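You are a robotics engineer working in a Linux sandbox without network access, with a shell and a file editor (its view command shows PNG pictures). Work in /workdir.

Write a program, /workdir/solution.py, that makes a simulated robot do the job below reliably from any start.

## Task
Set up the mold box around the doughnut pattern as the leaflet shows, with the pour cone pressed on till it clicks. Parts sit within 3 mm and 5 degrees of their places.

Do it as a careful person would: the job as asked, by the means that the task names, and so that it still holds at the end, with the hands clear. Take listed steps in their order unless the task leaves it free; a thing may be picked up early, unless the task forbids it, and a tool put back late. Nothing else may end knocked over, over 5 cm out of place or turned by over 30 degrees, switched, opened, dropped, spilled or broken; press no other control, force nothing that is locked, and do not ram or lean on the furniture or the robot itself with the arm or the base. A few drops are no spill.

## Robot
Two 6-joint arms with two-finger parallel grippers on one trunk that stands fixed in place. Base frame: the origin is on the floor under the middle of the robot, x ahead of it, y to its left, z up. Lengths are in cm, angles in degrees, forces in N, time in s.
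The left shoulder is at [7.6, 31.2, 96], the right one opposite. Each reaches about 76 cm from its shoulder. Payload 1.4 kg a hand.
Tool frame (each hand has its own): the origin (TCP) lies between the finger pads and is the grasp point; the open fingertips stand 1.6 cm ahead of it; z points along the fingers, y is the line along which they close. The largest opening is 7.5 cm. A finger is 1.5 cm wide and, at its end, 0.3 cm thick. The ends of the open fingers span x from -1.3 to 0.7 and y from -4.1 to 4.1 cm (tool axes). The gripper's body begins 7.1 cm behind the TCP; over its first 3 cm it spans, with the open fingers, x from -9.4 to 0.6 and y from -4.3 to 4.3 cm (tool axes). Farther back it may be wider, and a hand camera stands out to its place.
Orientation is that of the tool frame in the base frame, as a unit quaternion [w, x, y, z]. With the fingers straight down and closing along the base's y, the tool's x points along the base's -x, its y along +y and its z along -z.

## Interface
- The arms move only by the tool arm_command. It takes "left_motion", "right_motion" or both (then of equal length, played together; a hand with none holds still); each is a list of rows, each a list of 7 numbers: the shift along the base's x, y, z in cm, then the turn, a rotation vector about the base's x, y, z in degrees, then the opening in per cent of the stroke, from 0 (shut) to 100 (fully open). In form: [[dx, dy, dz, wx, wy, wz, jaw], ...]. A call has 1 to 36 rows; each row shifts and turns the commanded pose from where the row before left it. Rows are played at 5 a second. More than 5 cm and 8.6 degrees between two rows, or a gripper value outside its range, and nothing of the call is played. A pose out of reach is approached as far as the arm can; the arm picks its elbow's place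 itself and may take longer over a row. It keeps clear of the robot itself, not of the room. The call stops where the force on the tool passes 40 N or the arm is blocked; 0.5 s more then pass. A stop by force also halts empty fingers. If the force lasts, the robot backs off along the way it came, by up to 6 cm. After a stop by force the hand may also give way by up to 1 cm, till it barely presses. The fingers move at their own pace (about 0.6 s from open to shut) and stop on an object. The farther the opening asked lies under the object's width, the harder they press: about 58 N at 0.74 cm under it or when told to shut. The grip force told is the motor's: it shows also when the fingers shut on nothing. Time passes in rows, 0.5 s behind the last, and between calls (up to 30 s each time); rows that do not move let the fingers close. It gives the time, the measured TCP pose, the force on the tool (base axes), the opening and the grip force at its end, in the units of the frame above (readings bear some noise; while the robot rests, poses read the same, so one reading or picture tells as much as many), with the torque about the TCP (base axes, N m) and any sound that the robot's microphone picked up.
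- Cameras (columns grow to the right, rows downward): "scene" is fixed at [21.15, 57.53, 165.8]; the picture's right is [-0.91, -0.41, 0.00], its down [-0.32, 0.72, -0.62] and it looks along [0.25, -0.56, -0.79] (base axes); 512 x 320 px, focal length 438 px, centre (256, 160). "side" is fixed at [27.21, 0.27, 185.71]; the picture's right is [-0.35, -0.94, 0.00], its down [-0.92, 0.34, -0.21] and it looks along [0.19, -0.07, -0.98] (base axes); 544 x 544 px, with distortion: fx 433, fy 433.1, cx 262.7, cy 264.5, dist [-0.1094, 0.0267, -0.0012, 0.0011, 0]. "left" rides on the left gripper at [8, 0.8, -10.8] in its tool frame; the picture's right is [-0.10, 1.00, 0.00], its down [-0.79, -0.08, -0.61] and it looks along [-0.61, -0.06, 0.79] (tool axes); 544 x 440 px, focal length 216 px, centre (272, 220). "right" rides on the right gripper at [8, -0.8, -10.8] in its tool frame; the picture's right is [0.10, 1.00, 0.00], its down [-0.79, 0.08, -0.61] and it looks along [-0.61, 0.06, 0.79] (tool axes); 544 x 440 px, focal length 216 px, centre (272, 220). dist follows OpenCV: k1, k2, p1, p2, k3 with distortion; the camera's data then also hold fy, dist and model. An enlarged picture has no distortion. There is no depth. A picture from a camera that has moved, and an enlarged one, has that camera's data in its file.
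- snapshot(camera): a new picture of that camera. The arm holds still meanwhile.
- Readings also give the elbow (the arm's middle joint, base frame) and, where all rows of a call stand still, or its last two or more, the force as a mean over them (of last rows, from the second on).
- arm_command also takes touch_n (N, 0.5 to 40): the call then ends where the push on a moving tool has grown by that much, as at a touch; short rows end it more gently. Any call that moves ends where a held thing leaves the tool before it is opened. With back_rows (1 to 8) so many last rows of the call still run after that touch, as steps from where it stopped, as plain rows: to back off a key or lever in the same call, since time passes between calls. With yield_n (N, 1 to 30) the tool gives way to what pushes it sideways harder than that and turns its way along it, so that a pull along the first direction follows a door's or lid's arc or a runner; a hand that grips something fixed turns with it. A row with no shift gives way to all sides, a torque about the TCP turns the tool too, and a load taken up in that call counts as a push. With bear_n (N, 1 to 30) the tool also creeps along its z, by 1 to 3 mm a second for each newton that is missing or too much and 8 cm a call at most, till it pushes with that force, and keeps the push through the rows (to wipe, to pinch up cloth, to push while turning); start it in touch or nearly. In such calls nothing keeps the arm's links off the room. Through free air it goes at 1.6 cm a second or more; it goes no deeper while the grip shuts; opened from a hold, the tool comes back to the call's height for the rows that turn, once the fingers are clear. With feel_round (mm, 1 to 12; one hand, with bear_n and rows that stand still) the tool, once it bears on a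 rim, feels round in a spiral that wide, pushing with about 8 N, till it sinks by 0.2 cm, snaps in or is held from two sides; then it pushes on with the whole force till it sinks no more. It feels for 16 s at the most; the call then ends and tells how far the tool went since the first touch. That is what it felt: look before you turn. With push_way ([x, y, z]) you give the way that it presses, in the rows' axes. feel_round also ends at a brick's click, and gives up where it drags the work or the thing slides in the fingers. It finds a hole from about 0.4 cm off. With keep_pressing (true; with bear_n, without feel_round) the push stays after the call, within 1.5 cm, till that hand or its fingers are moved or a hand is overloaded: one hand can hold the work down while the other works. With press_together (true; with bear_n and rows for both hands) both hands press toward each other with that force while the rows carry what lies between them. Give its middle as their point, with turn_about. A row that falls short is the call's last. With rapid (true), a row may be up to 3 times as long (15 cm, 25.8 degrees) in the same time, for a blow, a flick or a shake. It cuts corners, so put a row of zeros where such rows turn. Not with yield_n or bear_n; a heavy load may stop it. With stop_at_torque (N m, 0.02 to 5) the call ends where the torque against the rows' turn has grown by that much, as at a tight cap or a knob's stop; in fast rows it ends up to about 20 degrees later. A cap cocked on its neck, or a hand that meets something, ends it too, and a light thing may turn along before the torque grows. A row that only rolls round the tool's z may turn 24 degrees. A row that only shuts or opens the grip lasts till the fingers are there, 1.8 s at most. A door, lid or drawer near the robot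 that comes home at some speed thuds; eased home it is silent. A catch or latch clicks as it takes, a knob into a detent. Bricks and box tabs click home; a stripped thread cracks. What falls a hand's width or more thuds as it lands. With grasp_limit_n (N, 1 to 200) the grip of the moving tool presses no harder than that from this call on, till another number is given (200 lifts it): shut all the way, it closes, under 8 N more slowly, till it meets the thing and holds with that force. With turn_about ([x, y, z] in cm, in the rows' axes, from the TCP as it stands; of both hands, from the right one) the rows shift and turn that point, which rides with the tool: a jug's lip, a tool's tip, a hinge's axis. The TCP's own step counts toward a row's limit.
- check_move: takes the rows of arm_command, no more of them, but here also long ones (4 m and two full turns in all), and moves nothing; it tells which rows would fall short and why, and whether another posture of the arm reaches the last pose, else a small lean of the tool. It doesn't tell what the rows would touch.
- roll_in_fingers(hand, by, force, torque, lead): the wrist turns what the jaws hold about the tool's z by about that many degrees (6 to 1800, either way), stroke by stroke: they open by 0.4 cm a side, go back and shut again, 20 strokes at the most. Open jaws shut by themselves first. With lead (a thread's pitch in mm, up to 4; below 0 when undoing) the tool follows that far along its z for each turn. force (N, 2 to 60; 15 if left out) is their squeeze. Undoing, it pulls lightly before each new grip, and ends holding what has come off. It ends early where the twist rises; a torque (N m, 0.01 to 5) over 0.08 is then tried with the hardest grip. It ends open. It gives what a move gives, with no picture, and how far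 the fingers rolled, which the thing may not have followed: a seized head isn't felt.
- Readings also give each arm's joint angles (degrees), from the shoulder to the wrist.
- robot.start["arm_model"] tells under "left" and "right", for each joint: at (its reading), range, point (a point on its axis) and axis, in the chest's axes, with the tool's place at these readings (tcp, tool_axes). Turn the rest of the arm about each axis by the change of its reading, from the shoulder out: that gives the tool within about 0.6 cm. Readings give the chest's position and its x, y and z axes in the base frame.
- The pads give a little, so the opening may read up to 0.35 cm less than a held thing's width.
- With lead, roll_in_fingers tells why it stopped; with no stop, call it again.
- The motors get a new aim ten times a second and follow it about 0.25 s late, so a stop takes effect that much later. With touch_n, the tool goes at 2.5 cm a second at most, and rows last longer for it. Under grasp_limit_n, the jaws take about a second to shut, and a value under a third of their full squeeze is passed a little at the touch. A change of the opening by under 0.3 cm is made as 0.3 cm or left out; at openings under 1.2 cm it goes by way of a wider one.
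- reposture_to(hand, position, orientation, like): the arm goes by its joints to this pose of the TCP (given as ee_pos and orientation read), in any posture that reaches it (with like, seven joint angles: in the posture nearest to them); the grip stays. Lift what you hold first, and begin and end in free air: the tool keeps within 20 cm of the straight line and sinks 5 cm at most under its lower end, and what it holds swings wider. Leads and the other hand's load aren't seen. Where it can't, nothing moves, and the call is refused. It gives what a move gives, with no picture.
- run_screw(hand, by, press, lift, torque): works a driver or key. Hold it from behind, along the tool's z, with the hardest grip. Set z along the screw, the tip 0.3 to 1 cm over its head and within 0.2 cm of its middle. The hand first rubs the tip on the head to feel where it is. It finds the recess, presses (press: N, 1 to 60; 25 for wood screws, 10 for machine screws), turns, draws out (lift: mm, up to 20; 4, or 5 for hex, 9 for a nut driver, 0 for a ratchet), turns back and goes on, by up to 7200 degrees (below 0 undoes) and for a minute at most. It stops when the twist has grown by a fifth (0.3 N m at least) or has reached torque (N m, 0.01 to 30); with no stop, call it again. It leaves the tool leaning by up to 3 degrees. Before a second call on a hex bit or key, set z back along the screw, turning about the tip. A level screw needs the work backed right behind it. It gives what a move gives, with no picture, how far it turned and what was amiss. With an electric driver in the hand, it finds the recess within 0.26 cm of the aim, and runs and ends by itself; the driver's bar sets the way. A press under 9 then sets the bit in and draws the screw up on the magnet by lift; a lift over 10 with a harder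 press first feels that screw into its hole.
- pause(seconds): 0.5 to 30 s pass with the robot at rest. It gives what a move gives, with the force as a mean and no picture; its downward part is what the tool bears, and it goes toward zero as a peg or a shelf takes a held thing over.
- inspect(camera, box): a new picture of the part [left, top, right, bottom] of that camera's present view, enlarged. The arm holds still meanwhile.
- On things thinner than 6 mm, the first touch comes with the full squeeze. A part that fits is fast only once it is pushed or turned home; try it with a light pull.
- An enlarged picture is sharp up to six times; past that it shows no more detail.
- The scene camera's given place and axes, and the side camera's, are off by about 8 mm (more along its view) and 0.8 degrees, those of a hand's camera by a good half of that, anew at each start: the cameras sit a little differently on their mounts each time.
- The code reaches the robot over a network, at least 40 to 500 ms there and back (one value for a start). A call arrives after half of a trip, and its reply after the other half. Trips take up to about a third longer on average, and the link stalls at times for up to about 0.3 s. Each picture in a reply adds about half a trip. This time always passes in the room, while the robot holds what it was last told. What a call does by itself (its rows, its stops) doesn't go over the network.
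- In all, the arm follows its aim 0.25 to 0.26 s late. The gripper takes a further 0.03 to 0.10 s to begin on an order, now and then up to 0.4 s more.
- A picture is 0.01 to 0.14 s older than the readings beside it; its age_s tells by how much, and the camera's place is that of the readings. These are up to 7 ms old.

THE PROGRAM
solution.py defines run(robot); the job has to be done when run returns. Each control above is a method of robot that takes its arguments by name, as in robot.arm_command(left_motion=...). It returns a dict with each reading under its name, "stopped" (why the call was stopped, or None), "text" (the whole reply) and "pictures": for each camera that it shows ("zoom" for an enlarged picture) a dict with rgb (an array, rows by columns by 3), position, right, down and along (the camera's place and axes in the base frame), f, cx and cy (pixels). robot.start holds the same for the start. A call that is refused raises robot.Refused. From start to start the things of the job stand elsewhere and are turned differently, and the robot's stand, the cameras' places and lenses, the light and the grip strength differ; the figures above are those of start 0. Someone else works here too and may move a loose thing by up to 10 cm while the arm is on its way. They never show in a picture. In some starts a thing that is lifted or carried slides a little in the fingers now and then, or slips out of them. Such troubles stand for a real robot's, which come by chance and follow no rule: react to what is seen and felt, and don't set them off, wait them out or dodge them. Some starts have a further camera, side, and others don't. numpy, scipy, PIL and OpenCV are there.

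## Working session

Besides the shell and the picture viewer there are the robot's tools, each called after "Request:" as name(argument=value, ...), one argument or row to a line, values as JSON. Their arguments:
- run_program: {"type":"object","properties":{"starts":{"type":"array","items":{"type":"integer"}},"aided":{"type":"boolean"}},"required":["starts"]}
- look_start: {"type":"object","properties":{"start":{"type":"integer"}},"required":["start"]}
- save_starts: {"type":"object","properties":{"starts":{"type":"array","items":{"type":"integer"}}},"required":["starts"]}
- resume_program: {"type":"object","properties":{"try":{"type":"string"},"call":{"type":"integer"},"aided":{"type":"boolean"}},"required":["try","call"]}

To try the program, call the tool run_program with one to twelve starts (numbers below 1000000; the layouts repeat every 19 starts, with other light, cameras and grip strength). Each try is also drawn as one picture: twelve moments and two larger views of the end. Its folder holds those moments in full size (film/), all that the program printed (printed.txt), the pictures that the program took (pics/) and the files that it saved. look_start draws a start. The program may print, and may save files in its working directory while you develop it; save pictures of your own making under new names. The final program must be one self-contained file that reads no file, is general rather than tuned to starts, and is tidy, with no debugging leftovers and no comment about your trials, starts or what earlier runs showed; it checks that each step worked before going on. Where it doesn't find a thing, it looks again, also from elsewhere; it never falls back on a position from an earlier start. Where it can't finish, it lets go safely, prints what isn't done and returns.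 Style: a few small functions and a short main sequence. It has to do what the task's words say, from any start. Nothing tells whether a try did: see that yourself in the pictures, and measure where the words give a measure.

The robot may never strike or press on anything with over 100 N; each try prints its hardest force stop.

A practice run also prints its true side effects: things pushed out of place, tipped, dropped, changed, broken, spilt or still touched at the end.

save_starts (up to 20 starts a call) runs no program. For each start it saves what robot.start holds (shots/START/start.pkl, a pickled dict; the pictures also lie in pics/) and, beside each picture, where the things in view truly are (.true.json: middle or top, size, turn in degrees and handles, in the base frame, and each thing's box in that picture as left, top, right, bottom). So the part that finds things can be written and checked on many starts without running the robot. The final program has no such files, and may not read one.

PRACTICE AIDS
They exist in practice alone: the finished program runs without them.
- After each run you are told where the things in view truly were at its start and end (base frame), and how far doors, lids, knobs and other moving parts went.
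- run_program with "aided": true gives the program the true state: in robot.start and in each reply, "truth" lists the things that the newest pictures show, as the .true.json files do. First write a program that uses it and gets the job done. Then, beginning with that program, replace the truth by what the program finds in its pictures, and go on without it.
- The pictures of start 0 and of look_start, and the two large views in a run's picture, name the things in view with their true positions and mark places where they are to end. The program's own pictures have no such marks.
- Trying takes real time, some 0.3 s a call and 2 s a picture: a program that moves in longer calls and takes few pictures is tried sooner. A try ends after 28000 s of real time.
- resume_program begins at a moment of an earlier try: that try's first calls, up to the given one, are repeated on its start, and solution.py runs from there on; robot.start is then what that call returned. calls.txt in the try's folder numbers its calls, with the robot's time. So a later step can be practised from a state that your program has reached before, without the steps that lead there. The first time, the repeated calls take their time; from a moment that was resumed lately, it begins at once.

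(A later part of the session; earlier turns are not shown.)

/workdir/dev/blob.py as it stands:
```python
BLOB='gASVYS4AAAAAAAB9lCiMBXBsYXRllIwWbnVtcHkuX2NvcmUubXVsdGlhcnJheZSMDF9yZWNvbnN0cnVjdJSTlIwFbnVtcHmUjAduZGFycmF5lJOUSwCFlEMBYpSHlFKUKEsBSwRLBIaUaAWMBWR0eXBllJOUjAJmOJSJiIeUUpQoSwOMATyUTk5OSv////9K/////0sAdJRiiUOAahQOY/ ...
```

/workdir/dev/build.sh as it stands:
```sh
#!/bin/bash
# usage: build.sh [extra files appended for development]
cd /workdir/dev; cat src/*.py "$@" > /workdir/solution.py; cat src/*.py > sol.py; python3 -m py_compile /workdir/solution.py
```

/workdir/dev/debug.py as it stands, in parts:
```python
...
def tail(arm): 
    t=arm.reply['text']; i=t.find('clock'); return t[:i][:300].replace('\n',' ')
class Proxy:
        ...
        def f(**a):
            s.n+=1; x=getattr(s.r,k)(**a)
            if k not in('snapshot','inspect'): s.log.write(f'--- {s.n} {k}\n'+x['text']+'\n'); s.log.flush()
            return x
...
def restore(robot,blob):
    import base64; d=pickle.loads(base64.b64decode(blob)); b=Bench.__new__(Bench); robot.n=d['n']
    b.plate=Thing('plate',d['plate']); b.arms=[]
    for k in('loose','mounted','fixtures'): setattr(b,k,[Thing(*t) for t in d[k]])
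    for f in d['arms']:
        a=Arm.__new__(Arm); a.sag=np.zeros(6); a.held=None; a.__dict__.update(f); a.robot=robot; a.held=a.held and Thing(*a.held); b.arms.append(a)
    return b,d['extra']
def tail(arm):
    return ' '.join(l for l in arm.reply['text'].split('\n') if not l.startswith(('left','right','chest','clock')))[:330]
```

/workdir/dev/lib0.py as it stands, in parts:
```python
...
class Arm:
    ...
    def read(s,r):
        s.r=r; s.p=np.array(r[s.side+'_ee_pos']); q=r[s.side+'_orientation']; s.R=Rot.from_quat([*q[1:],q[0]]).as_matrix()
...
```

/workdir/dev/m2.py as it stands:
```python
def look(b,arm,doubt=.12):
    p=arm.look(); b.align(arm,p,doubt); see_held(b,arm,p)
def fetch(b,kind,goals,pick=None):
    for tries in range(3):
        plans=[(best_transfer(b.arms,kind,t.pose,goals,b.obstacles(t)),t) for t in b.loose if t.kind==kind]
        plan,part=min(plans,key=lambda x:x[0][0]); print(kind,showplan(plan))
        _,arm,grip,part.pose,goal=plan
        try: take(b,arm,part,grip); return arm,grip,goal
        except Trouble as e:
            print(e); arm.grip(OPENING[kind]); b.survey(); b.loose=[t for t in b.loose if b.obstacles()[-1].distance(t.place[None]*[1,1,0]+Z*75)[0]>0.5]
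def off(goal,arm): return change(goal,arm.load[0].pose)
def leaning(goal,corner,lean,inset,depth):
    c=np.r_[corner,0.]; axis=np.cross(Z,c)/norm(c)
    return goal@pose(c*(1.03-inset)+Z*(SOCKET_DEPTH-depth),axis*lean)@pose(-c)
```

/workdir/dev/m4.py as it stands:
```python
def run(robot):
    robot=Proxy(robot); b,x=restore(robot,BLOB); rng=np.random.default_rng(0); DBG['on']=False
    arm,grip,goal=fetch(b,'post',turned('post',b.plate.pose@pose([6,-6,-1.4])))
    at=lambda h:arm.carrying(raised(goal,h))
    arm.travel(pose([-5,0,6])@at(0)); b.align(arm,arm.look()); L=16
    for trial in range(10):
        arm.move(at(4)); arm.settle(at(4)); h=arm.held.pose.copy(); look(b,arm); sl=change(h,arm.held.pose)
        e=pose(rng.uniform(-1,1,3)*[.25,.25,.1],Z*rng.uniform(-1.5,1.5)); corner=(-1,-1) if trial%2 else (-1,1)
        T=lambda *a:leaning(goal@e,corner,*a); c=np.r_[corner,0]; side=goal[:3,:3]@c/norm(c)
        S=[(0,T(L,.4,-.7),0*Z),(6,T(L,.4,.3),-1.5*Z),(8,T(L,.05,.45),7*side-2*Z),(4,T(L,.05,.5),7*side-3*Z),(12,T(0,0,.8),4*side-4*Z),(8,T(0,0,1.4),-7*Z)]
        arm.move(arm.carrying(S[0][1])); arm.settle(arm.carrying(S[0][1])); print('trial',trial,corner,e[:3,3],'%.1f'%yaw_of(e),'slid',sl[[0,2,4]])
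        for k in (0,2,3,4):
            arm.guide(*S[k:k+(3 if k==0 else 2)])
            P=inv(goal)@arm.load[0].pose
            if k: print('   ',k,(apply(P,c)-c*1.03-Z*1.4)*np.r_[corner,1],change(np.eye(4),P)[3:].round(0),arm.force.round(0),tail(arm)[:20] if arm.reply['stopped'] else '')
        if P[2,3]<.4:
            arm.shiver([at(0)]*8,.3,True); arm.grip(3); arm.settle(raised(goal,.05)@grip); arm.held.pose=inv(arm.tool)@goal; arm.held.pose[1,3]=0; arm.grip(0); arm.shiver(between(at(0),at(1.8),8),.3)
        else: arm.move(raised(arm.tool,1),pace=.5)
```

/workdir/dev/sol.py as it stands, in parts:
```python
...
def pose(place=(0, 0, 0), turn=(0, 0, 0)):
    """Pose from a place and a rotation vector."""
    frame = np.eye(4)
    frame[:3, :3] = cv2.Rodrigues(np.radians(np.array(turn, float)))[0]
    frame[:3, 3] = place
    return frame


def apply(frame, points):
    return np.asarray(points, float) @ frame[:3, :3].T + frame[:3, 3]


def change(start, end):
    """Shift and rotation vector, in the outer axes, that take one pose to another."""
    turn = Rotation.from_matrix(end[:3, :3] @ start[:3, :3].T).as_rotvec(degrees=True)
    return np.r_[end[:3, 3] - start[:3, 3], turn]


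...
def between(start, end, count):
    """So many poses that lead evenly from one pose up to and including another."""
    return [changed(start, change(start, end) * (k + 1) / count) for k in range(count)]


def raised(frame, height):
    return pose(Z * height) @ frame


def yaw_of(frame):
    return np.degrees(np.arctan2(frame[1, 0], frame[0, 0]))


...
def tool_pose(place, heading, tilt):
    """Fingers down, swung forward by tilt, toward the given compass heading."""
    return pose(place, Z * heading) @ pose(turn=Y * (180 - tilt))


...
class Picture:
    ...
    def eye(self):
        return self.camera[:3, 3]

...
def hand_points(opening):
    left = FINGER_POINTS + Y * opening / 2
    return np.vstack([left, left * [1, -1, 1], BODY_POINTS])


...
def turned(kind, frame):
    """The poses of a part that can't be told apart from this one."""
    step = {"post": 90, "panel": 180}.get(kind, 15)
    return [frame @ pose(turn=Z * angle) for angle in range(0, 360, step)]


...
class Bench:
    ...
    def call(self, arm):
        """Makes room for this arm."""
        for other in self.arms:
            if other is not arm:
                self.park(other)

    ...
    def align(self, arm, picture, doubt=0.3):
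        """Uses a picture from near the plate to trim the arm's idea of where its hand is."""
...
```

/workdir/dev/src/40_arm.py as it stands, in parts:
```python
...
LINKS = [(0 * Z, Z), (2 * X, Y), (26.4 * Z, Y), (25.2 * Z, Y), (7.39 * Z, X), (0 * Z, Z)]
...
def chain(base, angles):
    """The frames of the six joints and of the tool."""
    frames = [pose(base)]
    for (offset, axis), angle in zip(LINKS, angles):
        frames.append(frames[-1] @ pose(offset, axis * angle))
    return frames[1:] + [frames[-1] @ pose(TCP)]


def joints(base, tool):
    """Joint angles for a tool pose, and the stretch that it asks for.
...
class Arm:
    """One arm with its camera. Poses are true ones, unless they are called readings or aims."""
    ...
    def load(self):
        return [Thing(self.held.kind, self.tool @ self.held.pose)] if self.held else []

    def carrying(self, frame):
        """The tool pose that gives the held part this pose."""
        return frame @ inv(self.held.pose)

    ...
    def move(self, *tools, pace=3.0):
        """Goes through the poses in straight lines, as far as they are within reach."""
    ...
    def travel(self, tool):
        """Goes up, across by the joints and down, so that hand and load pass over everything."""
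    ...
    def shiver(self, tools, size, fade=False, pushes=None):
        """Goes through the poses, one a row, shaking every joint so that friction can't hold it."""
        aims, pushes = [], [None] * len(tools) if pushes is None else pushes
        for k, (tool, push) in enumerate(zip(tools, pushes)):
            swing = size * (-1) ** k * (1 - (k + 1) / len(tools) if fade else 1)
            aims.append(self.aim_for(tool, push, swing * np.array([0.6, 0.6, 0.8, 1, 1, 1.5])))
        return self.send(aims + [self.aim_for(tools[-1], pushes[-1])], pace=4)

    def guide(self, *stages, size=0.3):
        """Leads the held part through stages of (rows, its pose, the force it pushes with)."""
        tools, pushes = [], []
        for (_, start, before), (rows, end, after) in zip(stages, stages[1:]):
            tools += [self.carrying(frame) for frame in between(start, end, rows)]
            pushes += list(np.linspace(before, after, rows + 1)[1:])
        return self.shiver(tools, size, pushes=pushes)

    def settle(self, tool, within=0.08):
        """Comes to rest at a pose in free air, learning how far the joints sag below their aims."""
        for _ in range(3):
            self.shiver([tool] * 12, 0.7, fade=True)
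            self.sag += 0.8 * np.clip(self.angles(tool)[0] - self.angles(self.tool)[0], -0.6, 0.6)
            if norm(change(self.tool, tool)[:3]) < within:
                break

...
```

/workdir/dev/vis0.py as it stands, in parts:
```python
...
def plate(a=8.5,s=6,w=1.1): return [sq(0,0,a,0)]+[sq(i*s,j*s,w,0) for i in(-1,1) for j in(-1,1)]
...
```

```bash
cd /workdir; tail -30 runs/016_start0/replies.txt; grep -c . runs/016_start0/calls.txt; tail -5 runs/016_start0/calls.txt | cut -c1-600; ls runs/016_start0
```

```text
right_ft_force: [0.7, 1.3, 11.3]
right_wrist_torque: [0.0, 0.32, 0.06]
right_finger_gap: 1.9
right_gripper_force: 58.0
right_joint angles: [34.0, 60.8, 0.0, 57.8, 20.1, 112.6, 25.7]
right_elbow: [26.7, -15.99, 108.9]
right joints allow a turn about the tool's z of: [90.0, -140.0]
chest position: [-0.03, 0.0, 96.01]
chest axes: [[1.0, 0.0, 0.0003], [0.0, 1.0, 0.0], [-0.0003, 0.0, 1.0]]
--- 283 arm_command
clock: 656.7
left_ee_pos: [29.17, 41.7, 101.62]
left_orientation: [0.019, -0.001, 1.0, -0.014]
left_ft_force: [-0.1, 0.7, -0.9]
left_wrist_torque: [0.0, 0.01, 0.03]
left_finger_gap: 5.18
left_gripper_force: 0.1
left_joint angles: [-24.3, 5.2, 0.0, 90.5, 82.9, 87.7, -24.1]
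left_elbow: [10.01, 31.79, 122.3]
right_ee_pos: [59.95, 0.9, 83.03]
right_orientation: [0.392, 0.002, 0.92, 0.012]
right_ft_force: [1.8, 0.3, -1.7]
right_wrist_torque: [0.04, -0.03, -0.02]
right_finger_gap: 1.9
right_gripper_force: 58.4
right_joint angles: [34.1, 60.4, 0.0, 56.6, 21.9, 112.8, 25.8]
right_elbow: [26.6, -16.01, 109.1]
right joints allow a turn about the tool's z of: [90.0, -140.0]
chest position: [-0.0, 0.0, 96.01]
chest axes: [[1.0, 0.0, 0.0], [0.0, 1.0, 0.0], [0.0, 0.0, 1.0]]
283
279 646.4 s arm_command
280 648.3 s arm_command
281 651.8 s arm_command
282 654.5 s arm_command
283 656.7 s arm_command
calls.txt
film
film.png
pics
printed.txt
replies.txt
solution.py
```

```bash
cd /workdir/dev; cat >> debug.py <<'E'
_send=Arm.send; SENDS=[]
def send(s,*a,**k):
    r=_send(s,*a,**k); SENDS.append((s.side,s.base,s.aim,s.reading,s.force,np.array(s.reply[s.side+'_wrist_torque']),s.reply[s.side+'_joint angles'],s.sag.copy())); pickle.dump(SENDS,open('sends.pkl','wb')); return r
Arm.send=send
E
sed -i 's/for trial in range(10)/for trial in range(6)/' m4.py; ./build.sh debug.py m2.py blob.py m4.py
```

```text
(no output)
```

Request:
resume_program(
  try="012_start0",
  call=110,
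)

```text
start 0: the program ran to its end; ended at 513 s after 114 calls; force stops 0; side effects: mold post2 is still touched; picture: runs/017_start0/film.png
truly, at the start (base frame, cm): doughnut pattern middle [42.8, -25.4, 74.9], turned 26.0 degrees; corner post middle [49.6, 17.4, 77.5], turned -23.0 degrees; corner post middle [66.3, 2.7, 77.5], turned -17.0 degrees; corner post middle [55.7, -13.7, 77.5], turned 31.0 degrees; corner post middle [45.2, -13.8, 77.5], turned -169.0 degrees; mold panel middle [59.6, 33.8, 77.3], turned -23.0 degrees; mold panel middle [58.2, 30.5, 77.3], turned -23.0 degrees; mold panel middle [56.8, 27.2, 77.3], turned -23.0 degrees; mold panel middle [55.4, 23.9, 77.3], turned -23.0 degrees; pour cone middle [46.2, -7.9, 75.8], turned 124.0 degrees; letter c block middle [41.8, -43.5, 75.6], turned -90.0 degrees; letter a block middle [41.8, -36.0, 75.6], turned -90.0 degrees; display sign middle [49.8, 61.2, 83.5], turned 180.0 degrees; letter t block middle [50.3, -43.5, 75.6], turned -90.0 degrees; letter m block middle [50.3, -36.0, 75.6], turned -90.0 degrees; tube lid middle [40.8, 71.0, 74.7], turned 180.0 degrees
truly, at the end (base frame, cm): doughnut pattern middle [52.9, 5.5, 77.1], turned 44.0 degrees; corner post middle [49.6, 17.4, 77.5], turned -23.0 degrees; corner post middle [66.3, 2.7, 77.5], turned -17.0 degrees; corner post middle [59.4, -0.5, 79.9], turned 0.0 degrees; corner post middle [45.2, -13.8, 77.5], turned -169.0 degrees; mold panel middle [59.6, 33.8, 77.3], turned -23.0 degrees; mold panel middle [58.2, 30.5, 77.3], turned -23.0 degrees; mold panel middle [56.8, 27.2, 77.3], turned -23.0 degrees; mold panel middle [55.4, 23.9, 77.3], turned -23.0 degrees; pour cone middle [52.8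, 5.5, 79.9], turned 173.0 degrees; mold base middle [52.8, 5.5, 76.5], turned -90.0 degrees; leaflet middle [83.7, 6.5, 87.3], turned -91.0 degrees; slotted block middle [57.5, 28.9, 74.8], turned -113.0 degrees; display sign middle [49.8, 61.2, 83.5], turned 180.0 degrees; letter m block middle [50.3, -36.0, 75.6], turned -90.0 degrees; sign rest middle [49.8, 61.5, 75.0], turned -90.0 degrees
post right cost 0.7 tilt 40 along 0.0 heading 31>3
trial 0 (-1, 1) [ 0.07 -0.12 -0.09] -1.5 slid [-0.06 -0.   -0.23]
    2 [ 0.13  0.03 -0.66] [-12. -11.  -1.] [3. 2. 4.] 
    3 [ 0.09  0.05 -1.12] [-0.  0. -1.] [ 1. -0.  4.] 
    4 [-0.03 -0.23 -1.63] [-1.  0. -1.] [-6. -4.  6.] 
trial 1 (-1, -1) [0.16 0.21 0.02] 0.7 slid [0.06 0.01 0.2 ]
    2 [-0.49 -0.13 -0.41] [ 12. -12.   0.] [-2. -1.  5.] 
    3 [-0.66 -0.27 -0.34] [ 0. -1.  0.] [-1.  0. 10.] 
    4 [-1.13 -0.42 -0.51] [ 0. -2.  1.] [-2. -0. 16.] 
trial 2 (-1, 1) [0.02 0.22 0.06] -1.5 slid [ 0.08 -0.11  0.57]
    2 [ 0.2   0.13 -0.6 ] [-13. -11.  -1.] [ 2. -2.  2.] 
    3 [ 0.16  0.19 -1.01] [-1. -0. -1.] [3. 1. 1.] 
    4 [ 0.08 -0.09 -1.65] [-1.  0. -1.] [-2. -2.  5.] 
trial 3 (-1, -1) [ 0.18 -0.23  0.05] -1.0 slid [0.19 0.02 0.74]
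    2 [-0.49  0.23 -0.47] [ 11. -12.  -1.] [-2. -1.  4.] 
    3 [-0.69  0.16 -0.39] [ 0. -1. -1.] [-5. -3.  6.] 
    4 [-0.86  0.1  -0.54] [ 0. -2. -1.] [-2.  2. 16.] 
trial 4 (-1, 1) [ 0.18  0.02 -0.04] -0.2 slid [ 0.03  0.12 -0.24]
    2 [ 0.18  0.01 -0.72] [-12. -11.   0.] [-3. -6. -1.] 
    3 [ 0.18  0.14 -1.14] [-0.  1.  0.] [-2. -4. -1.] 
    4 [ 0.03 -0.21 -1.63] [-0.  0. -0.] [2. 1. 7.] 
trial 5 (-1, -1) [-0.24 -0.19  0.03] 0.4 slid [-0.02 -0.03 -0.01]
    2 [ 0.04  0.34 -0.5 ] [ 11. -12.  -0.] [-0.  1.  7.] 
    3 [-0.15  0.22 -0.37] [-0. -1.  0.] [-2.  0. 11.] 
    4 [-0.68  0.07 -0.5 ] [ 0. -2.  0.] [-4. -1. 14.]
```

```bash
cd /workdir/dev; cat > t15.py <<'E'
from off import *
S=pickle.load(open('/workdir/runs/017_start0/sends.pkl','rb'))
D=[];T=[]
for side,base,aim,rd,F,M,q,sag in S:
    if side!='right': continue
    qa,qr=joints(base,aim)[0],joints(base,rd)[0]
    *fr,end=chain(base,qr)
    tau=[(np.cross(end[:3,3]-f[:3,3],F)+100*M)@f[:3,:3]@ax for f,(_,ax) in zip(fr,LINKS)]
    D.append(qa-qr);T.append(tau)
D=np.array(D);T=-np.array(T)
for j in range(6):
    k=np.polyfit(D[:,j],T[:,j],1); print(j,k,np.std(T[:,j]-np.polyval(k,D[:,j])),np.std(T[:,j]),np.std(D[:,j]))
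for d,t in list(zip(D,T))[-28:]: print(d,t.round(0))
E
python3 t15.py
```

```text
0 [394.5  -20.46] 42.64339638568908 54.956684277068454 0.08787586570240359
1 [543.5   -2.12] 93.18022498192312 199.8170012334576 0.32522426964214757
2 [33.43 27.11] 133.808037837504 134.22965045083774 0.3180152728594931
3 [25.5   7.83] 60.93765530554545 66.46238223529616 1.0405867658388144
4 [21.92  1.  ] 15.944170437536261 20.10770884308946 0.5589764105991434
5 [14.42 -1.78] 8.296615854337976 9.715267522786574 0.350656164494313
[ 0.12  0.08  0.13 -0.34  0.18  0.18] [  34.  -79. -126.  -95.  -16.   10.]
[ 0.07 -0.12  0.29 -0.52  0.16  0.17] [  7. -75. -77. -45.  -2.   4.]
[ 0.09 -0.03 -0.2  -0.24  0.16  0.08] [  43. -130. -163. -110.  -14.   13.]
[ 0.11  0.06 -0.   -0.98  0.65 -0.24] [  71.  -49. -112.  -80.  -33.   11.]
[ 0.09  0.05 -0.23 -0.24  0.29 -0.03] [  5. -86. -96. -54.  -7.   7.]
[ 0.31  0.37 -0.47  0.15 -1.7   0.96] [119.  20. -27. -31. -48.  21.]
[ 0.36  0.21  0.1  -0.25 -1.7   0.74] [ 205. -115. -179. -111.  -79.   26.]
[ 0.25  0.19  0.1   0.32 -0.55  0.56] [ 138. -126. -147.  -91.  -42.   18.]
[ 0.18  0.74 -0.15  0.52  0.05  0.05] [ 14. 403. 273.  97. -10.  -4.]
[ 0.09 -0.13  0.24 -0.73  0.08 -0.09] [  20. -126. -125.  -71.   -7.    9.]
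[ 0.09 -0.09  0.12 -0.56  0.03 -0.06] [-21. -76. -64. -34.   6.  -1.]
[ 0.02  0.29 -0.37 -0.08 -0.01  0.22] [17. 72. 92. 60. -0. -4.]
[ 0.1   0.05  0.29 -0.4   0.15  0.01] [-46.  15.  42.  36.  17.  -8.]
[-0.   -0.03  0.66 -0.83 -0.    0.11] [-29.  57.  17.  -6.   1.   2.]
[ 0.09  0.23 -0.13 -0.18  0.01  0.23] [-53.  60. 131. 102.  24. -11.]
[ 0.07 -0.16  0.17 -0.73  0.16  0.24] [ 27.  42. 117. 100.   1.  -7.]
[ 0.01 -0.27  0.08 -0.27  0.08  0.14] [  42. -109.  -73.  -26.   -3.   -0.]
[ 0.04 -0.01  0.3  -0.75  0.09  0.17] [  41.  -77. -121.  -90.  -16.    7.]
[ 0.11 -0.22  0.55 -0.86  0.19  0.16] [  67.  -74. -102.  -73.  -19.    8.]
[ 0.14  0.09  0.33 -0.75  0.25  0.21] [  66.  -52. -109.  -91.  -23.   12.]
[-0.03 -0.1   0.36 -1.66 -0.16  0.41] [ -6. -46.  56.  39.   9.  -6.]
[ 0.02 -0.07  0.24 -1.02 -0.06  0.12] [ 17. -47. -20.  -7.  -0.   0.]
[ 0.02 -0.02  0.21 -0.92  0.03  0.06] [  8. -45. -23.  -7.   0.   0.]
[ 0.03  0.36  0.04  2.96  0.62 -0.48] [-41. 266. 236. 114.  10.  -9.]
[-0.12  0.44  0.37  2.41  0.06 -0.6 ] [-84. 382. 259. 112.  11.  -5.]
[-0.1   0.94  0.2   1.86 -0.37 -0.  ] [-60. 609. 345.  91. -11.  -3.]
[ 0.    1.22  0.53  1.66 -1.3   0.54] [-88. 753. 378.  62. -22.   9.]
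[ 0.1  -0.34  0.31 -0.59 -0.01  0.06] [-42. -92.  26.  63.  25.  -8.]
```

```bash
cd /workdir/dev; cat > m5.py <<'E'
def run(robot):
    robot=Proxy(robot); b,x=restore(robot,BLOB); rng=np.random.default_rng(0); DBG['on']=False
    arm=b.arms[1]; b.call(arm); arm.trim=np.eye(4); arm.jaw=0
    for tilt,head in ((10,10),(50,10),(40,70)):
        T=tool_pose([45,-3.5-3,74+1.6],head,tilt); T=raised(T,74-apply(T,hand_points(0))[:,2].min())
        arm.travel(raised(T,2)); arm.settle(raised(T,1)); arm.move(T,pace=.4)
        for k in range(10):
            F=np.r_[rng.uniform(-6,6,2),-rng.uniform(12,22)]
            arm.shiver([T]*10,.5,True,[F]*10); print(F,arm.force,change(T,arm.tool))
        arm.move(raised(T,3))
E
./build.sh debug.py m2.py blob.py m5.py
```

```text
(no output)
```

Request:
resume_program(
  try="012_start0",
  call=110,
)

```text
start 0: the program ran to its end; ended at 366 s after 46 calls; force stops 0; side effects: none; picture: runs/018_start0/film.png
truly, at the start (base frame, cm): doughnut pattern middle [42.8, -25.4, 74.9], turned 26.0 degrees; corner post middle [49.6, 17.4, 77.5], turned -23.0 degrees; corner post middle [66.3, 2.7, 77.5], turned -17.0 degrees; corner post middle [55.7, -13.7, 77.5], turned 31.0 degrees; corner post middle [45.2, -13.8, 77.5], turned -169.0 degrees; mold panel middle [59.6, 33.8, 77.3], turned -23.0 degrees; mold panel middle [58.2, 30.5, 77.3], turned -23.0 degrees; mold panel middle [56.8, 27.2, 77.3], turned -23.0 degrees; mold panel middle [55.4, 23.9, 77.3], turned -23.0 degrees; pour cone middle [46.2, -7.9, 75.8], turned 124.0 degrees; letter c block middle [41.8, -43.5, 75.6], turned -90.0 degrees; letter a block middle [41.8, -36.0, 75.6], turned -90.0 degrees; display sign middle [49.8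, 61.2, 83.5], turned 180.0 degrees; letter t block middle [50.3, -43.5, 75.6], turned -90.0 degrees; letter m block middle [50.3, -36.0, 75.6], turned -90.0 degrees; tube lid middle [40.8, 71.0, 74.7], turned 180.0 degrees
truly, at the end (base frame, cm): doughnut pattern middle [52.9, 5.5, 77.1], turned 44.0 degrees; corner post middle [49.6, 17.4, 77.5], turned -23.0 degrees; corner post middle [66.3, 2.7, 77.5], turned -17.0 degrees; corner post middle [55.7, -13.7, 77.5], turned 31.0 degrees; corner post middle [45.2, -13.8, 77.5], turned -169.0 degrees; mold panel middle [59.6, 33.8, 77.3], turned -23.0 degrees; mold panel middle [58.2, 30.5, 77.3], turned -23.0 degrees; mold panel middle [56.8, 27.2, 77.3], turned -23.0 degrees; mold panel middle [55.4, 23.9, 77.3], turned -23.0 degrees; pour cone middle [52.8, 5.5, 79.9], turned 173.0 degrees; mold base middle [52.8, 5.5, 76.5], turned -90.0 degrees; letter a block middle [41.8, -36.0, 75.6], turned -90.0 degrees; letter m block middle [50.3, -36.0, 75.6], turned -90.0 degrees; display sign middle [49.8, 61.2, 83.5], turned 180.0 degrees; brass thumb nut middle [58.8, -41.0, 74.7], turned 180.0 degrees; letter c block middle [41.8, -43.5, 75.6], turned -90.0 degrees
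[  1.64  -2.76 -12.41] [1.6 1.7 7.1] [-0.19 -0.47 -0.44 -1.02  0.84 -0.21]
[ -5.8    3.76 -21.13] [ 4.2  0.  14.7] [-0.51 -0.21 -0.58 -0.73  0.98  0.28]
[  1.28   2.75 -17.44] [-1.5 -0.7  8.5] [-0.33 -0.27 -0.47 -0.67  0.65  0.05]
[  5.22   3.79 -12.03] [-3.3 -1.3  0.6] [ 0.46  0.28 -0.36  0.6  -1.05 -0.19]
[  4.29  -5.6  -19.3 ] [ 1.9  2.6 10.5] [ 0.47  0.01 -0.53  0.58 -0.47 -0.66]
[ -3.89   4.36 -17.41] [ 2.7 -0.5  9.6] [ 0.14  0.34 -0.51  0.62 -0.47  0.04]
[ -2.4   -0.93 -12.28] [3.5 3.  7.3] [ 0.23  0.13 -0.47  0.32 -0.62 -0.21]
[ -4.51   2.05 -18.47] [ 4.9  1.2 10.7] [ 0.06  0.26 -0.53  0.51 -0.37 -0.08]
[  1.38  -1.4  -21.97] [ 3.4  1.5 13.6] [ 0.27  0.07 -0.54  0.44 -0.61 -0.32]
[  5.77   2.23 -18.5 ] [ 1.3 -0.6  7.9] [ 0.36  0.2  -0.45  0.58 -0.82 -0.31]
[  2.26  -1.33 -13.35] [-7.5 -1.4 11.3] [-0.25 -0.33 -0.38 -0.69  0.39 -0.01]
[  2.66   0.3  -15.1 ] [-6.5 -0.6 13.5] [-0.28 -0.28 -0.41 -0.83  0.16 -0.21]
[ -0.17   4.67 -21.34] [-6.4 -1.7 15.6] [-0.39 -0.2  -0.49 -1.   -0.17 -0.03]
[ -1.71   0.86 -15.22] [-5.8 -1.8 12.8] [-0.35 -0.22 -0.43 -1.03  0.14 -0.05]
[  1.13  -1.95 -15.92] [-5.9 -0.4 14.9] [-0.29 -0.33 -0.44 -0.94  0.26  0.  ]
[  4.68  -3.27 -18.23] [-8.9 -0.9 16.1] [-0.27 -0.38 -0.44 -0.63  0.29 -0.11]
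[ -4.99   3.99 -19.87] [-5.6 -2.5 17. ] [-0.46 -0.18 -0.53 -0.73 -0.24  0.21]
[ -3.13   4.52 -12.59] [-3.  -1.9 10.4] [-0.4  -0.08 -0.38 -0.8   0.02  0.31]
[ -1.97  -4.2  -16.5 ] [-6.2  1.3 14.4] [-0.34 -0.38 -0.49 -0.58  0.19 -0.22]
[  3.56  -3.23 -12.52] [-7.3 -0.6 11.4] [-0.23 -0.38 -0.37 -0.57  0.19 -0.22]
[ -1.15  -3.62 -12.91] [-2.6 -1.2 11.3] [-0.31 -0.22 -0.33  0.17  0.87 -0.23]
[  0.96  -2.42 -18.72] [-1.2 -2.6 16. ] [-0.36 -0.19 -0.42  0.5   1.34  0.03]
[ -3.61   5.31 -15.65] [-1.5 -5.3 13.2] [-0.45  0.01 -0.36 -0.11  0.97  0.32]
[ -4.73   1.55 -21.27] [-2.7 -4.  20.1] [-0.53 -0.06 -0.47  0.36  1.14  0.39]
[ -0.72   5.46 -17.  ] [-0.7 -3.4 13.4] [-0.41 -0.02 -0.34  0.12  1.28  0.34]
[ -0.9    1.44 -21.95] [-1.3 -4.  18.3] [-0.43 -0.11 -0.45  0.49  1.47  0.17]
[  5.39  -0.48 -19.58] [-4.8 -2.8 13. ] [-0.3  -0.17 -0.39  0.26  1.48 -0.02]
[ -0.03   0.35 -19.86] [-1.  -2.5 15.6] [-0.42 -0.16 -0.41  0.67  1.29  0.1 ]
[ -1.02   2.81 -19.11] [-1.1 -3.2 13.3] [-0.4  -0.08 -0.38  0.55  1.2   0.16]
[  5.18  -4.62 -19.29] [-2.1 -0.4 12.5] [-0.2  -0.42 -0.37  0.38  1.34 -0.42]
```

```bash
cd /workdir/dev; cat > t15.py <<'E'
from off import *
S=pickle.load(open('/workdir/runs/018_start0/sends.pkl','rb'))
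D=[];T=[];FF=[];MM=[]
for side,base,aim,rd,F,M,q,sag in S:
    if side!='right' : continue
    qa,qr=joints(base,aim)[0],joints(base,rd)[0]
    *fr,end=chain(base,qr)
    tau=[(np.cross(end[:3,3]-f[:3,3],F)+100*M)@f[:3,:3]@ax for f,(_,ax) in zip(fr,LINKS)]
    D.append(qa-qr);T.append(tau);FF.append(F);MM.append(M)
D=np.array(D);T=-np.array(T)
for j in range(6):
    k=np.polyfit(T[:,j],D[:,j],1); print(j,1/k[0],k[1],np.std(D[:,j]-np.polyval(k,T[:,j])),np.std(T[:,j]),np.std(D[:,j]))
for d,t,f,m in list(zip(D,T,FF,MM)): print(d,t.round(0),f,m)
E
python3 t15.py
```

```text
0 509.7203266112841 0.0381864306199325 0.10324565887203721 81.39469220549736 0.19015511158108717
1 700.1263722113464 0.2267623001499176 0.19225667576269345 265.37826356813565 0.42501354104109257
2 1099.519192849025 -0.07539622224063956 0.2511322187724881 153.55890817555743 0.2873540004318384
3 41.56521357000888 0.3069129385135605 0.8479422439106234 53.81105056097906 1.5475917988665604
4 26.337034469700992 -0.2123771523175605 0.5464688690648765 28.490055852501172 1.2119441924470464
5 33.10495092840479 0.11333578689576167 0.17884857787646433 6.712497731072396 0.27037033935097143
[-0.02  0.08  0.17 -0.19 -0.04 -0.02] [-22.  43.  11. -13.  10.   3.] [-0.6  0.1  1.2] [0.01 0.03 0.04]
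[-0.03  0.08 -0.05  0.   -0.12  0.32] [  4.  -9. -35. -29.  -3.   2.] [-1.  -0.7  0.3] [-0.01 -0.01 -0.01]
[-0.11  0.14  0.27 -0.48 -0.2   0.17] [-30.  27.  -0. -15.   9.   4.] [-0.7  0.2  0.9] [-0.03  0.02  0.05]
[-0.03  0.16  0.71 -0.72  0.26  0.16] [-28. 351. 236.  51.  12.  -7.] [1.6 1.7 7.1] [-0.02  0.03 -0.01]
[ 0.25  0.98  0.59  0.78 -1.34  0.62] [ 99. 701. 448.  77. -26.   5.] [ 4.2  0.  14.7] [-0.01  0.12  0.01]
[ 0.07  0.71  0.12 -0.75 -0.56  0.45] [-14. 334. 128. -43.   4.   9.] [-1.5 -0.7  8.5] [-0.04  0.02  0.06]
[ 0.01  0.23 -0.01 -0.18 -0.26  0.24] [ -23.  -38. -106.  -79.   11.   -2.] [-3.3 -1.3  0.6] [ 0.04 -0.04 -0.05]
[-0.12  0.57  0.77  1.21  1.64 -0.37] [-59. 519. 343.  73.  32. -10.] [ 1.9  2.6 10.5] [0.02 0.1  0.01]
[ 0.23  0.71  0.44  1.97 -0.97  0.37] [ 88. 467. 296.  58. -28.   2.] [ 2.7 -0.5  9.6] [-0.01  0.   -0.02]
[ 0.01  0.51  0.23  2.33 -0.24  0.03] [-33. 415. 333. 117.  15. -12.] [3.5 3.  7.3] [ 0.    0.   -0.01]
[ 0.12  0.94  0.34  2.48 -0.68  0.14] [ 69. 570. 421. 125. -21.   1.] [ 4.9  1.2 10.7] [-0.01  0.    0.03]
[-0.03  1.05  0.3   1.68  0.42 -0.02] [ 21. 670. 441.  95.   5.  -4.] [ 3.4  1.5 13.6] [0.03 0.1  0.02]
[-0.04  0.68  0.03 -0.02  0.22  0.08] [ 52. 360. 206.  20. -12.   6.] [ 1.3 -0.6  7.9] [0.   0.09 0.03]
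[ 0.12 -0.19 -0.09  0.06  0.01  0.02] [ 19. -54.   2.  29. -13.   1.] [ 1.3  0.3 -1.7] [-0.05 -0.02  0.  ]
[-0.06  0.42  0.05 -0.43  0.06 -0.29] [ 11.  77.  37.  17. -12.  -1.] [-0.3 -0.4  2. ] [ 0.    0.03 -0.03]
[ 0.06  0.26  0.04 -0.32 -0.05 -0.14] [ 18.  21. -35. -16. -13.   2.] [-1.3 -1.2  1.2] [ 0.02  0.01 -0.02]
[ 0.01  0.29 -0.02 -0.29 -0.12  0.06] [-42.   3.  26.  12.  18.  -5.] [ 0.2  1.2 -0.3] [0.   0.01 0.  ]
[-0.09  0.36 -0.01 -0.61 -0.32  0.24] [ 37.   5. -51. -26. -22.   9.] [-1.1 -1.6  1.1] [-0.05  0.05 -0.01]
[-0.12  0.86  0.12  1.91 -0.43  0.17] [-129.  359.   33.   30.   -4.   -1.] [-7.5 -1.4 11.3] [0.06 0.05 0.03]
[-0.27  0.81  0.1   2.07 -1.27  0.12] [-136.  476.  140.   82.  -14.    4.] [-6.5 -0.6 13.5] [-0.03  0.03  0.03]
[-0.21  1.01  0.11  3.71 -2.94  0.54] [-87. 548. 165.  95. -48.  12.] [-6.4 -1.7 15.6] [-0.11  0.04 -0.02]
[-0.25  0.88  0.33  2.76 -1.87  0.3 ] [-73. 443. 115.  70. -35.   9.] [-5.8 -1.8 12.8] [-0.02  0.01  0.03]
[-0.26  0.96  0.25  2.82 -0.81  0.25] [-132.  546.  199.  110.  -13.    2.] [-5.9 -0.4 14.9] [0.01 0.09 0.06]
[-0.33  1.1   0.07  2.99 -0.17 -0.02] [-183.  551.  130.   84.   -6.   -0.] [-8.9 -0.9 16.1] [0.04 0.03 0.05]
[-0.05  1.04 -0.07  5.08 -2.84  0.62] [-36. 617. 213. 125. -66.  11.] [-5.6 -2.5 17. ] [-0.04  0.02 -0.02]
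[-0.07  0.72 -0.01  2.4  -2.31  0.63] [  2. 390. 146.  87. -50.   7.] [-3.  -1.9 10.4] [ 0.01 -0.08 -0.01]
[-0.24  1.08  0.18  4.36 -0.65 -0.17] [-202.  537.  216.  118.   11.   -5.] [-6.2  1.3 14.4] [-0.03  0.08  0.02]
[-0.28  0.81 -0.11  2.17 -0.1  -0.07] [-149.  375.   61.   44.    0.   -7.] [-7.3 -0.6 11.4] [ 0.05  0.05 -0.03]
[-0.03 -0.09  0.32 -0.39 -0.13  0.12] [ 12. -58.  -9.  -2.   7.  -2.] [ 1.1  0.3 -1.8] [ 0.04 -0.02  0.03]
[-0.06  0.53  0.04 -0.55 -0.63 -0.3 ] [14. 53. 23.  3.  0. -4.] [-0.2 -0.4  1.4] [-0.01  0.03 -0.03]
[ 0.1   0.33 -0.37  0.21 -0.03  0.12] [-9.  8. 38. 22. -3.  5.] [ 1.   0.8 -0.3] [-0.05  0.    0.01]
[ 0.02  0.28 -0.46  0.19 -0.19  0.09] [-2. 13. -7. -9. -2. -1.] [-0.5 -0.2  0.6] [-0.07  0.   -0.02]
[-0.08  0.44 -0.69  0.29 -0.35  0.01] [ -6.   4. -31. -20.   6.  -5.] [-1.1 -0.5  0.6] [ 0.01  0.01 -0.01]
[-0.02  0.65 -0.53 -0.12 -0.47 -0.07] [-74.   4. -84. -54.  36. -12.] [-3.3 -0.2  1.5] [0.   0.03 0.03]
[ 0.01  1.14 -0.39  2.74  1.29 -0.26] [-12. 439. 190.  50.  51.  -9.] [-2.6 -1.2 11.3] [ 0.   -0.01 -0.03]
[ 0.19  1.17 -0.02  2.53  2.29 -0.21] [ 73. 647. 331.  99.  43.  -2.] [-1.2 -2.6 16. ] [-0.05  0.08  0.01]
[ 0.27  1.13  0.    2.09 -0.45  0.32] [179. 502. 205.  47. -10.  -2.] [-1.5 -5.3 13.2] [-0.03  0.02 -0.07]
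[0.32 1.52 0.02 4.04 0.92 0.32] [ 93. 792. 367. 103.  52.  -3.] [-2.7 -4.  20.1] [-0.04  0.01 -0.01]
[0.38 1.05 0.15 1.21 0.35 0.2 ] [119. 533. 264.  72.  13.  -2.] [-0.7 -3.4 13.4] [-0.07  0.1  -0.02]
[ 0.38  1.31  0.21  2.82  1.64 -0.03] [125. 730. 360. 102.  33.  -1.] [-1.3 -4.  18.3] [-0.09  0.1   0.01]
[ 0.08  1.01  0.14  0.76  2.34 -0.41] [ -8. 456. 123.   2.  67. -16.] [-4.8 -2.8 13. ] [0.04 0.05 0.03]
[ 0.37  1.32 -0.23  2.9   1.9  -0.13] [ 78. 631. 327.  99.  37.  -5.] [-1.  -2.5 15.6] [-0.07  0.09 -0.04]
[ 0.42  1.25 -0.12  2.64  1.16 -0.03] [102. 525. 252.  69.  19.  -3.] [-1.1 -3.2 13.3] [-0.07  0.08 -0.03]
[ 0.19  1.21 -0.12  1.67  3.01 -0.55] [-29. 495. 241.  66.  69. -19.] [-2.1 -0.4 12.5] [ 0.02  0.13 -0.05]
[ 0.22  0.11 -0.18  0.02  0.22 -0.07] [-45. -83. -80. -33.  15.  -4.] [-1.2  0.3 -1.6] [ 0.06 -0.01  0.04]
```

```bash
cd /workdir/dev; sed -i 's/^JOINT_STIFFNESS = .*/JOINT_STIFFNESS = np.repeat([560, 28], 3)        # N cm per degree/' src/40_arm.py
sed -i 's/for trial in range(6)/for trial in range(10)/; s/S=\[(0,T(L,.4,-.7).*/S=[(0,T(L,.4,-.7),0*Z),(6,T(L,.4,.3),-.7*Z),(8,T(L,.05,.4),5*side-1.5*Z),(4,T(L,.05,.5),5*side-2.5*Z),(12,T(0,0,.8),3*side-3*Z),(8,T(0,0,1.4),-5*Z)]/' m4.py; ./build.sh debug.py m2.py blob.py m4.py
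```

```text
(no output)
```

Request:
resume_program(
  try="012_start0",
  call=110,
)

```text
start 0: the program ran to its end; ended at 687 s after 183 calls; force stops 0; side effects: mold post2 is still touched; picture: runs/019_start0/film.png
truly, at the start (base frame, cm): doughnut pattern middle [42.8, -25.4, 74.9], turned 26.0 degrees; corner post middle [49.6, 17.4, 77.5], turned -23.0 degrees; corner post middle [66.3, 2.7, 77.5], turned -17.0 degrees; corner post middle [55.7, -13.7, 77.5], turned 31.0 degrees; corner post middle [45.2, -13.8, 77.5], turned -169.0 degrees; mold panel middle [59.6, 33.8, 77.3], turned -23.0 degrees; mold panel middle [58.2, 30.5, 77.3], turned -23.0 degrees; mold panel middle [56.8, 27.2, 77.3], turned -23.0 degrees; mold panel middle [55.4, 23.9, 77.3], turned -23.0 degrees; pour cone middle [46.2, -7.9, 75.8], turned 124.0 degrees; letter c block middle [41.8, -43.5, 75.6], turned -90.0 degrees; letter a block middle [41.8, -36.0, 75.6], turned -90.0 degrees; display sign middle [49.8, 61.2, 83.5], turned 180.0 degrees; letter t block middle [50.3, -43.5, 75.6], turned -90.0 degrees; letter m block middle [50.3, -36.0, 75.6], turned -90.0 degrees; tube lid middle [40.8, 71.0, 74.7], turned 180.0 degrees
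truly, at the end (base frame, cm): doughnut pattern middle [52.9, 5.5, 77.1], turned 44.0 degrees; corner post middle [49.6, 17.4, 77.5], turned -23.0 degrees; corner post middle [66.3, 2.7, 77.5], turned -17.0 degrees; corner post middle [59.3, -0.4, 79.8], turned 0.0 degrees; corner post middle [45.2, -13.8, 77.5], turned -169.0 degrees; mold panel middle [59.6, 33.8, 77.3], turned -23.0 degrees; mold panel middle [58.2, 30.5, 77.3], turned -23.0 degrees; mold panel middle [56.8, 27.2, 77.3], turned -23.0 degrees; mold panel middle [55.4, 23.9, 77.3], turned -23.0 degrees; pour cone middle [52.8, 5.5, 79.9], turned 173.0 degrees; mold base middle [52.8, 5.5, 76.5], turned -90.0 degrees; leaflet middle [83.7, 6.5, 87.3], turned -91.0 degrees; slotted block middle [57.5, 28.9, 74.8], turned -113.0 degrees; display sign middle [49.8, 61.2, 83.5], turned 180.0 degrees; letter m block middle [50.3, -36.0, 75.6], turned -90.0 degrees; sign rest middle [49.8, 61.5, 75.0], turned -90.0 degrees
post right cost 0.7 tilt 40 along 0.0 heading 31>3
trial 0 (-1, 1) [ 0.07 -0.12 -0.09] -1.5 slid [-0.06  0.02 -0.32]
    2 [ 0.23  0.11 -0.75] [-11. -10.  -0.] [-2. -5.  2.] 
    3 [ 0.24  0.24 -1.13] [ 0.  1. -0.] [-3. -4.  2.] 
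    4 [ 0.09 -0.12 -1.58] [ 0.  0. -1.] [2. 2. 7.] 
trial 1 (-1, -1) [0.16 0.21 0.02] 0.7 slid [ 0.05 -0.03  0.32]
    2 [-0.05  0.33 -0.51] [ 10. -11.   0.] [1. 3. 6.] 
    3 [-0.16  0.2  -0.34] [-1.  0.  0.] [-5. -3.  8.] 
    4 [-0.46 -0.   -0.5 ] [-1. -1.  0.] [-2. -1. 16.] 
trial 2 (-1, 1) [0.02 0.22 0.06] -1.5 slid [ 0.01 -0.    0.  ]
    2 [ 0.24  0.2  -0.64] [-12. -10.  -1.] [-1. -6. -0.] 
    3 [ 0.25  0.3  -0.85] [-0.  1. -1.] [-4. -5.  0.] 
    4 [ 0.16  0.06 -1.53] [-1.  1. -1.] [2. 3. 5.] 
trial 3 (-1, -1) [ 0.18 -0.23  0.05] -1.0 slid [ 0.11 -0.03  0.56]
    2 [-0.1   0.51 -0.52] [ 11. -11.  -1.] [0. 2. 6.] 
    3 [-0.29  0.38 -0.39] [-0. -0. -1.] [-2. -1.  9.] 
    4 [-0.59  0.19 -0.52] [-0. -1. -1.] [-2.  1. 16.] 
trial 4 (-1, 1) [ 0.18  0.02 -0.04] -0.2 slid [ 0.01 -0.01 -0.01]
    2 [ 0.04  0.1  -0.51] [-12. -11.   0.] [-2. -4.  4.] 
    3 [-0.08  0.2  -0.31] [-1.  0.  1.] [-4. -3. 11.] 
    4 [-0.81 -0.15 -0.47] [-1. -2. -0.] [-6. -4. 16.] 
trial 5 (-1, -1) [-0.24 -0.19  0.03] 0.4 slid [0.08 0.05 0.16]
    2 [ 0.23  0.36 -0.63] [ 11. -11.   0.] [3. 3. 1.] 
    3 [ 0.17  0.17 -0.73] [ 1. -0.  0.] [ 0. -1.  1.] 
    4 [ 0.19  0.03 -1.5 ] [ 0. -0.  0.] [4. 3. 5.] 
trial 6 (-1, 1) [ 0.06 -0.06  0.1 ] 1.4 slid [0.09 0.   0.35]
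    2 [ 0.19  0.1  -0.66] [-11. -11.   2.] [-0. -4.  1.] 
    3 [ 0.25  0.16 -1.04] [0. 0. 2.] [-0. -3. -0.] 
    4 [ 0.09 -0.25 -1.57] [-0.  0.  1.] [-6. -4.  3.] 
trial 7 (-1, -1) [0.09 0.08 0.04] -0.3 slid [ 0.03 -0.04  0.27]
    2 [-0.03  0.41 -0.49] [ 10. -11.  -1.] [-1.  1.  7.] 
    3 [-0.17  0.26 -0.31] [-1. -0. -1.] [-2. -1. 10.] 
    4 [-0.7   0.03 -0.43] [-0. -1. -1.] [-6. -3. 12.] 
trial 8 (-1, 1) [-0.18  0.11  0.01] -0.6 slid [-0.01  0.01 -0.09]
    2 [ 0.27  0.17 -0.56] [-12. -11.  -0.] [6. 2. 3.] 
    3 [ 0.26  0.24 -0.86] [-0.  0.  0.] [-2. -4.  0.] 
    4 [ 0.22  0.06 -1.45] [-0.  0. -1.] [-4. -4.  2.] 
trial 9 (-1, -1) [-0.01  0.19  0.09] -0.4 slid [ 0.14 -0.03  0.69]
    2 [ 0.09  0.34 -0.55] [ 10. -11.  -1.] [-2. -1.  7.] 
    3 [-0.19  0.21 -0.33] [-1. -0. -1.] [ 1.  2. 10.] 
    4 [-0.56  0.05 -0.45] [-1. -1. -0.] [-7. -5. 15.]
```

```bash
cd /workdir/dev; cat > m4.py <<'E'
def run(robot):
    robot=Proxy(robot); b,x=restore(robot,BLOB); rng=np.random.default_rng(0); DBG['on']=False
    arm,grip,goal=fetch(b,'post',turned('post',b.plate.pose@pose([6,-6,-1.4])))
    at=lambda h:arm.carrying(raised(goal,h))
    arm.travel(pose([-5,0,6])@at(0)); b.align(arm,arm.look()); L=16
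    for trial in range(12):
        arm.move(at(4)); arm.settle(at(4)); h=arm.held.pose.copy(); look(b,arm); sl=change(h,arm.held.pose)
        e=pose(rng.uniform(-1,1,3)*[.25,.25,.1],Z*rng.uniform(-1.5,1.5)); corner=(-1,-1) if trial%2 else (-1,1)
        T=lambda *a:leaning(goal@e,corner,*a); c=np.r_[corner,0]; u,v=goal[:3,0]*c[0],goal[:3,1]*c[1]
        S=[(0,T(L,.4,-.7),0*Z),(6,T(L,.4,.25),0*Z),(6,T(L,.3,.3),4*u-.5*Z),(6,T(L,.05,.35),1.5*u+3*v-.5*Z),(5,T(L,.05,.4),4*u+1*v-1*Z),(4,T(L,.05,.5),2*u+2*v-2*Z),(12,T(0,0,.8),2*u+1.5*v-2*Z),(8,T(0,0,1.4),-4*Z)]
        arm.move(arm.carrying(S[0][1])); arm.settle(arm.carrying(S[0][1])); print('trial',trial,corner,e[:3,3],'%.1f'%yaw_of(e))
        for i,j in ((0,2),(2,5),(5,6),(6,7)):
            arm.guide(*S[i:j+1],size=.4)
            P=inv(goal)@arm.load[0].pose
            print('  ',((apply(P,c)-c*1.03-Z*1.4)*np.r_[corner,1]*10).round(1),int(arm.force[2]),tail(arm)[:20] if arm.reply['stopped'] else '',end='')
        print()
        if P[2,3]<.4:
            arm.shiver([at(0)]*8,.3,True); arm.grip(3); arm.settle(raised(goal,.05)@grip); arm.held.pose=inv(arm.tool)@goal; arm.held.pose[1,3]=0; arm.grip(0); arm.shiver(between(at(0),at(1.8),8),.3)
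        else: arm.move(raised(arm.tool,1),pace=.5)
E
./build.sh debug.py m2.py blob.py m4.py
```

```text
(no output)
```

Request:
resume_program(
  try="012_start0",
  call=110,
)

```text
start 0: the program ran to its end; ended at 831 s after 231 calls; force stops 0; side effects: none; picture: runs/020_start0/film.png
truly, at the start (base frame, cm): doughnut pattern middle [42.8, -25.4, 74.9], turned 26.0 degrees; corner post middle [49.6, 17.4, 77.5], turned -23.0 degrees; corner post middle [66.3, 2.7, 77.5], turned -17.0 degrees; corner post middle [55.7, -13.7, 77.5], turned 31.0 degrees; corner post middle [45.2, -13.8, 77.5], turned -169.0 degrees; mold panel middle [59.6, 33.8, 77.3], turned -23.0 degrees; mold panel middle [58.2, 30.5, 77.3], turned -23.0 degrees; mold panel middle [56.8, 27.2, 77.3], turned -23.0 degrees; mold panel middle [55.4, 23.9, 77.3], turned -23.0 degrees; pour cone middle [46.2, -7.9, 75.8], turned 124.0 degrees; letter c block middle [41.8, -43.5, 75.6], turned -90.0 degrees; letter a block middle [41.8, -36.0, 75.6], turned -90.0 degrees; display sign middle [49.8, 61.2, 83.5], turned 180.0 degrees; letter t block middle [50.3, -43.5, 75.6], turned -90.0 degrees; letter m block middle [50.3, -36.0, 75.6], turned -90.0 degrees; tube lid middle [40.8, 71.0, 74.7], turned 180.0 degrees
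truly, at the end (base frame, cm): doughnut pattern middle [52.9, 5.5, 77.1], turned 44.0 degrees; corner post middle [49.6, 17.4, 77.5], turned -23.0 degrees; corner post middle [66.3, 2.7, 77.5], turned -17.0 degrees; corner post middle [57.7, -1.2, 77.2], turned -53.0 degrees; corner post middle [45.2, -13.8, 77.5], turned -169.0 degrees; mold panel middle [59.6, 33.8, 77.3], turned -23.0 degrees; mold panel middle [58.2, 30.5, 77.3], turned -23.0 degrees; mold panel middle [56.8, 27.2, 77.3], turned -23.0 degrees; mold panel middle [55.4, 23.9, 77.3], turned -23.0 degrees; pour cone middle [52.8, 5.5, 79.9], turned 173.0 degrees; mold base middle [52.8, 5.5, 76.5], turned -90.0 degrees; leaflet middle [83.7, 6.5, 87.3], turned -91.0 degrees; slotted block middle [57.5, 28.9, 74.8], turned -113.0 degrees; display sign middle [49.8, 61.2, 83.5], turned 180.0 degrees; letter m block middle [50.3, -36.0, 75.6], turned -90.0 degrees; sign rest middle [49.8, 61.5, 75.0], turned -90.0 degrees
post right cost 0.7 tilt 40 along 0.0 heading 31>3
trial 0 (-1, 1) [ 0.07 -0.12 -0.09] -1.5
   [ 0.  -6.3 -4.2] 5    [ 2.7 -0.9 -6.6] 3    [  3.3   1.4 -10.6] 2    [  1.9  -1.7 -15. ] 6 
trial 1 (-1, -1) [0.16 0.21 0.02] 0.7
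   [-1.6 -7.2 -2.7] 2    [-2.4  1.6 -3.9] 5    [-3.  -0.6 -2.6] 7    [-10.6  -3.   -4. ] 11 
trial 2 (-1, 1) [0.02 0.22 0.06] -1.5
   [ 1.8 -2.4 -4.3] 0    [ 1.7  0.9 -5.5] 0    [ 1.7  2.3 -7.2] 0    [  0.9  -0.2 -14.3] 2 
trial 3 (-1, -1) [ 0.18 -0.23  0.05] -1.0
   [-0.6 -2.  -4. ] 2    [-0.5  4.1 -5.4] 7    [-2.3  3.1 -3.8] 8    [-6.6  0.9 -5. ] 12 
trial 4 (-1, 1) [ 0.18  0.02 -0.04] -0.2
   [-1.3 -3.7 -4.1] 3    [ 0.5  0.1 -4.8] 6    [-1.8  0.6 -3.1] 13    [-8.3 -1.3 -4.6] 14 
trial 5 (-1, -1) [-0.24 -0.19  0.03] 0.4
   [ 2.8 -3.6 -4.1] 2    [ 2.3  2.6 -6.2] 0    [ 2.3 -0.2 -9.1] 1    [  1.2   0.3 -15.4] 0 
trial 6 (-1, 1) [ 0.06 -0.06  0.1 ] 1.4
   [ 8.9 -8.4 -8.6] 0    [  9.3   4.6 -10.9] 0    [ 11.1   2.3 -10.1] 0    [  4.6  -1.9 -16.9] 1 
trial 7 (-1, -1) [0.09 0.08 0.04] -0.3
   [ 12.    0.2 -14.4] 0    [ 12.2  12.  -17.6] 0    [ 12.7   9.7 -14.8] 0    [  6.    4.1 -18.5] 1 
trial 8 (-1, 1) [-0.18  0.11  0.01] -0.6
   [ 11.   -6.  -11.5] 0    [ 10.5   6.5 -12.7] 0    [ 12.4   5.3 -11.6] 0    [  6.3  -0.3 -17.7] 1 
trial 9 (-1, -1) [-0.01  0.19  0.09] -0.4
   [ 13.4  -2.7 -13.4] 0    [ 15.2  11.1 -19.1] 0    [ 13.2   7.  -14.1] 0    [  8.5   2.  -19.6] 0 
trial 10 (-1, 1) [ 0.04 -0.09  0.02] -0.5
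   [  9.3  -9.6 -12.2] 0    [  8.8   4.3 -11.8] 0    [ 12.3   2.  -13.8] 0    [  8.   -4.  -19.6] 0 
trial 11 (-1, -1) [-0.05  0.2  -0.05] 0.4
   [ 13.1  -1.7 -15. ] 0    [ 12.4  10.3 -17.8] 0    [ 12.4   7.7 -14.7] 1    [  3.8   1.4 -16.2] 6
```

```bash
cd /workdir/dev; python3 - <<'E'
s=open('m4.py').read()
import re
s=re.sub(r"S=\[\(0,T.*","S=[(0,T(L,.4,-.7),0*Z),(6,T(L,.4,.2),0*Z),(8,T(L,-.2,.22),0*Z),(5,T(L,0,.3),2.5*u+2.5*v),(4,T(L,.05,.5),2.5*u+2.5*v-1*Z),(8,T(8,.03,.45),2.5*u+2*v-1.5*Z),(6,T(0,0,.6),1.5*u+1*v-2*Z),(8,T(0,0,1.4),-4*Z)]",s)
s=s.replace("L=16","L=20").replace("((0,2),(2,5),(5,6),(6,7))","((0,2),(2,4),(4,6),(6,7))").replace("arm.grip(3);","arm.grip(2.8);")
open('m4.py','w').write(s)
E
./build.sh debug.py m2.py blob.py m4.py
```

```text
(no output)
```

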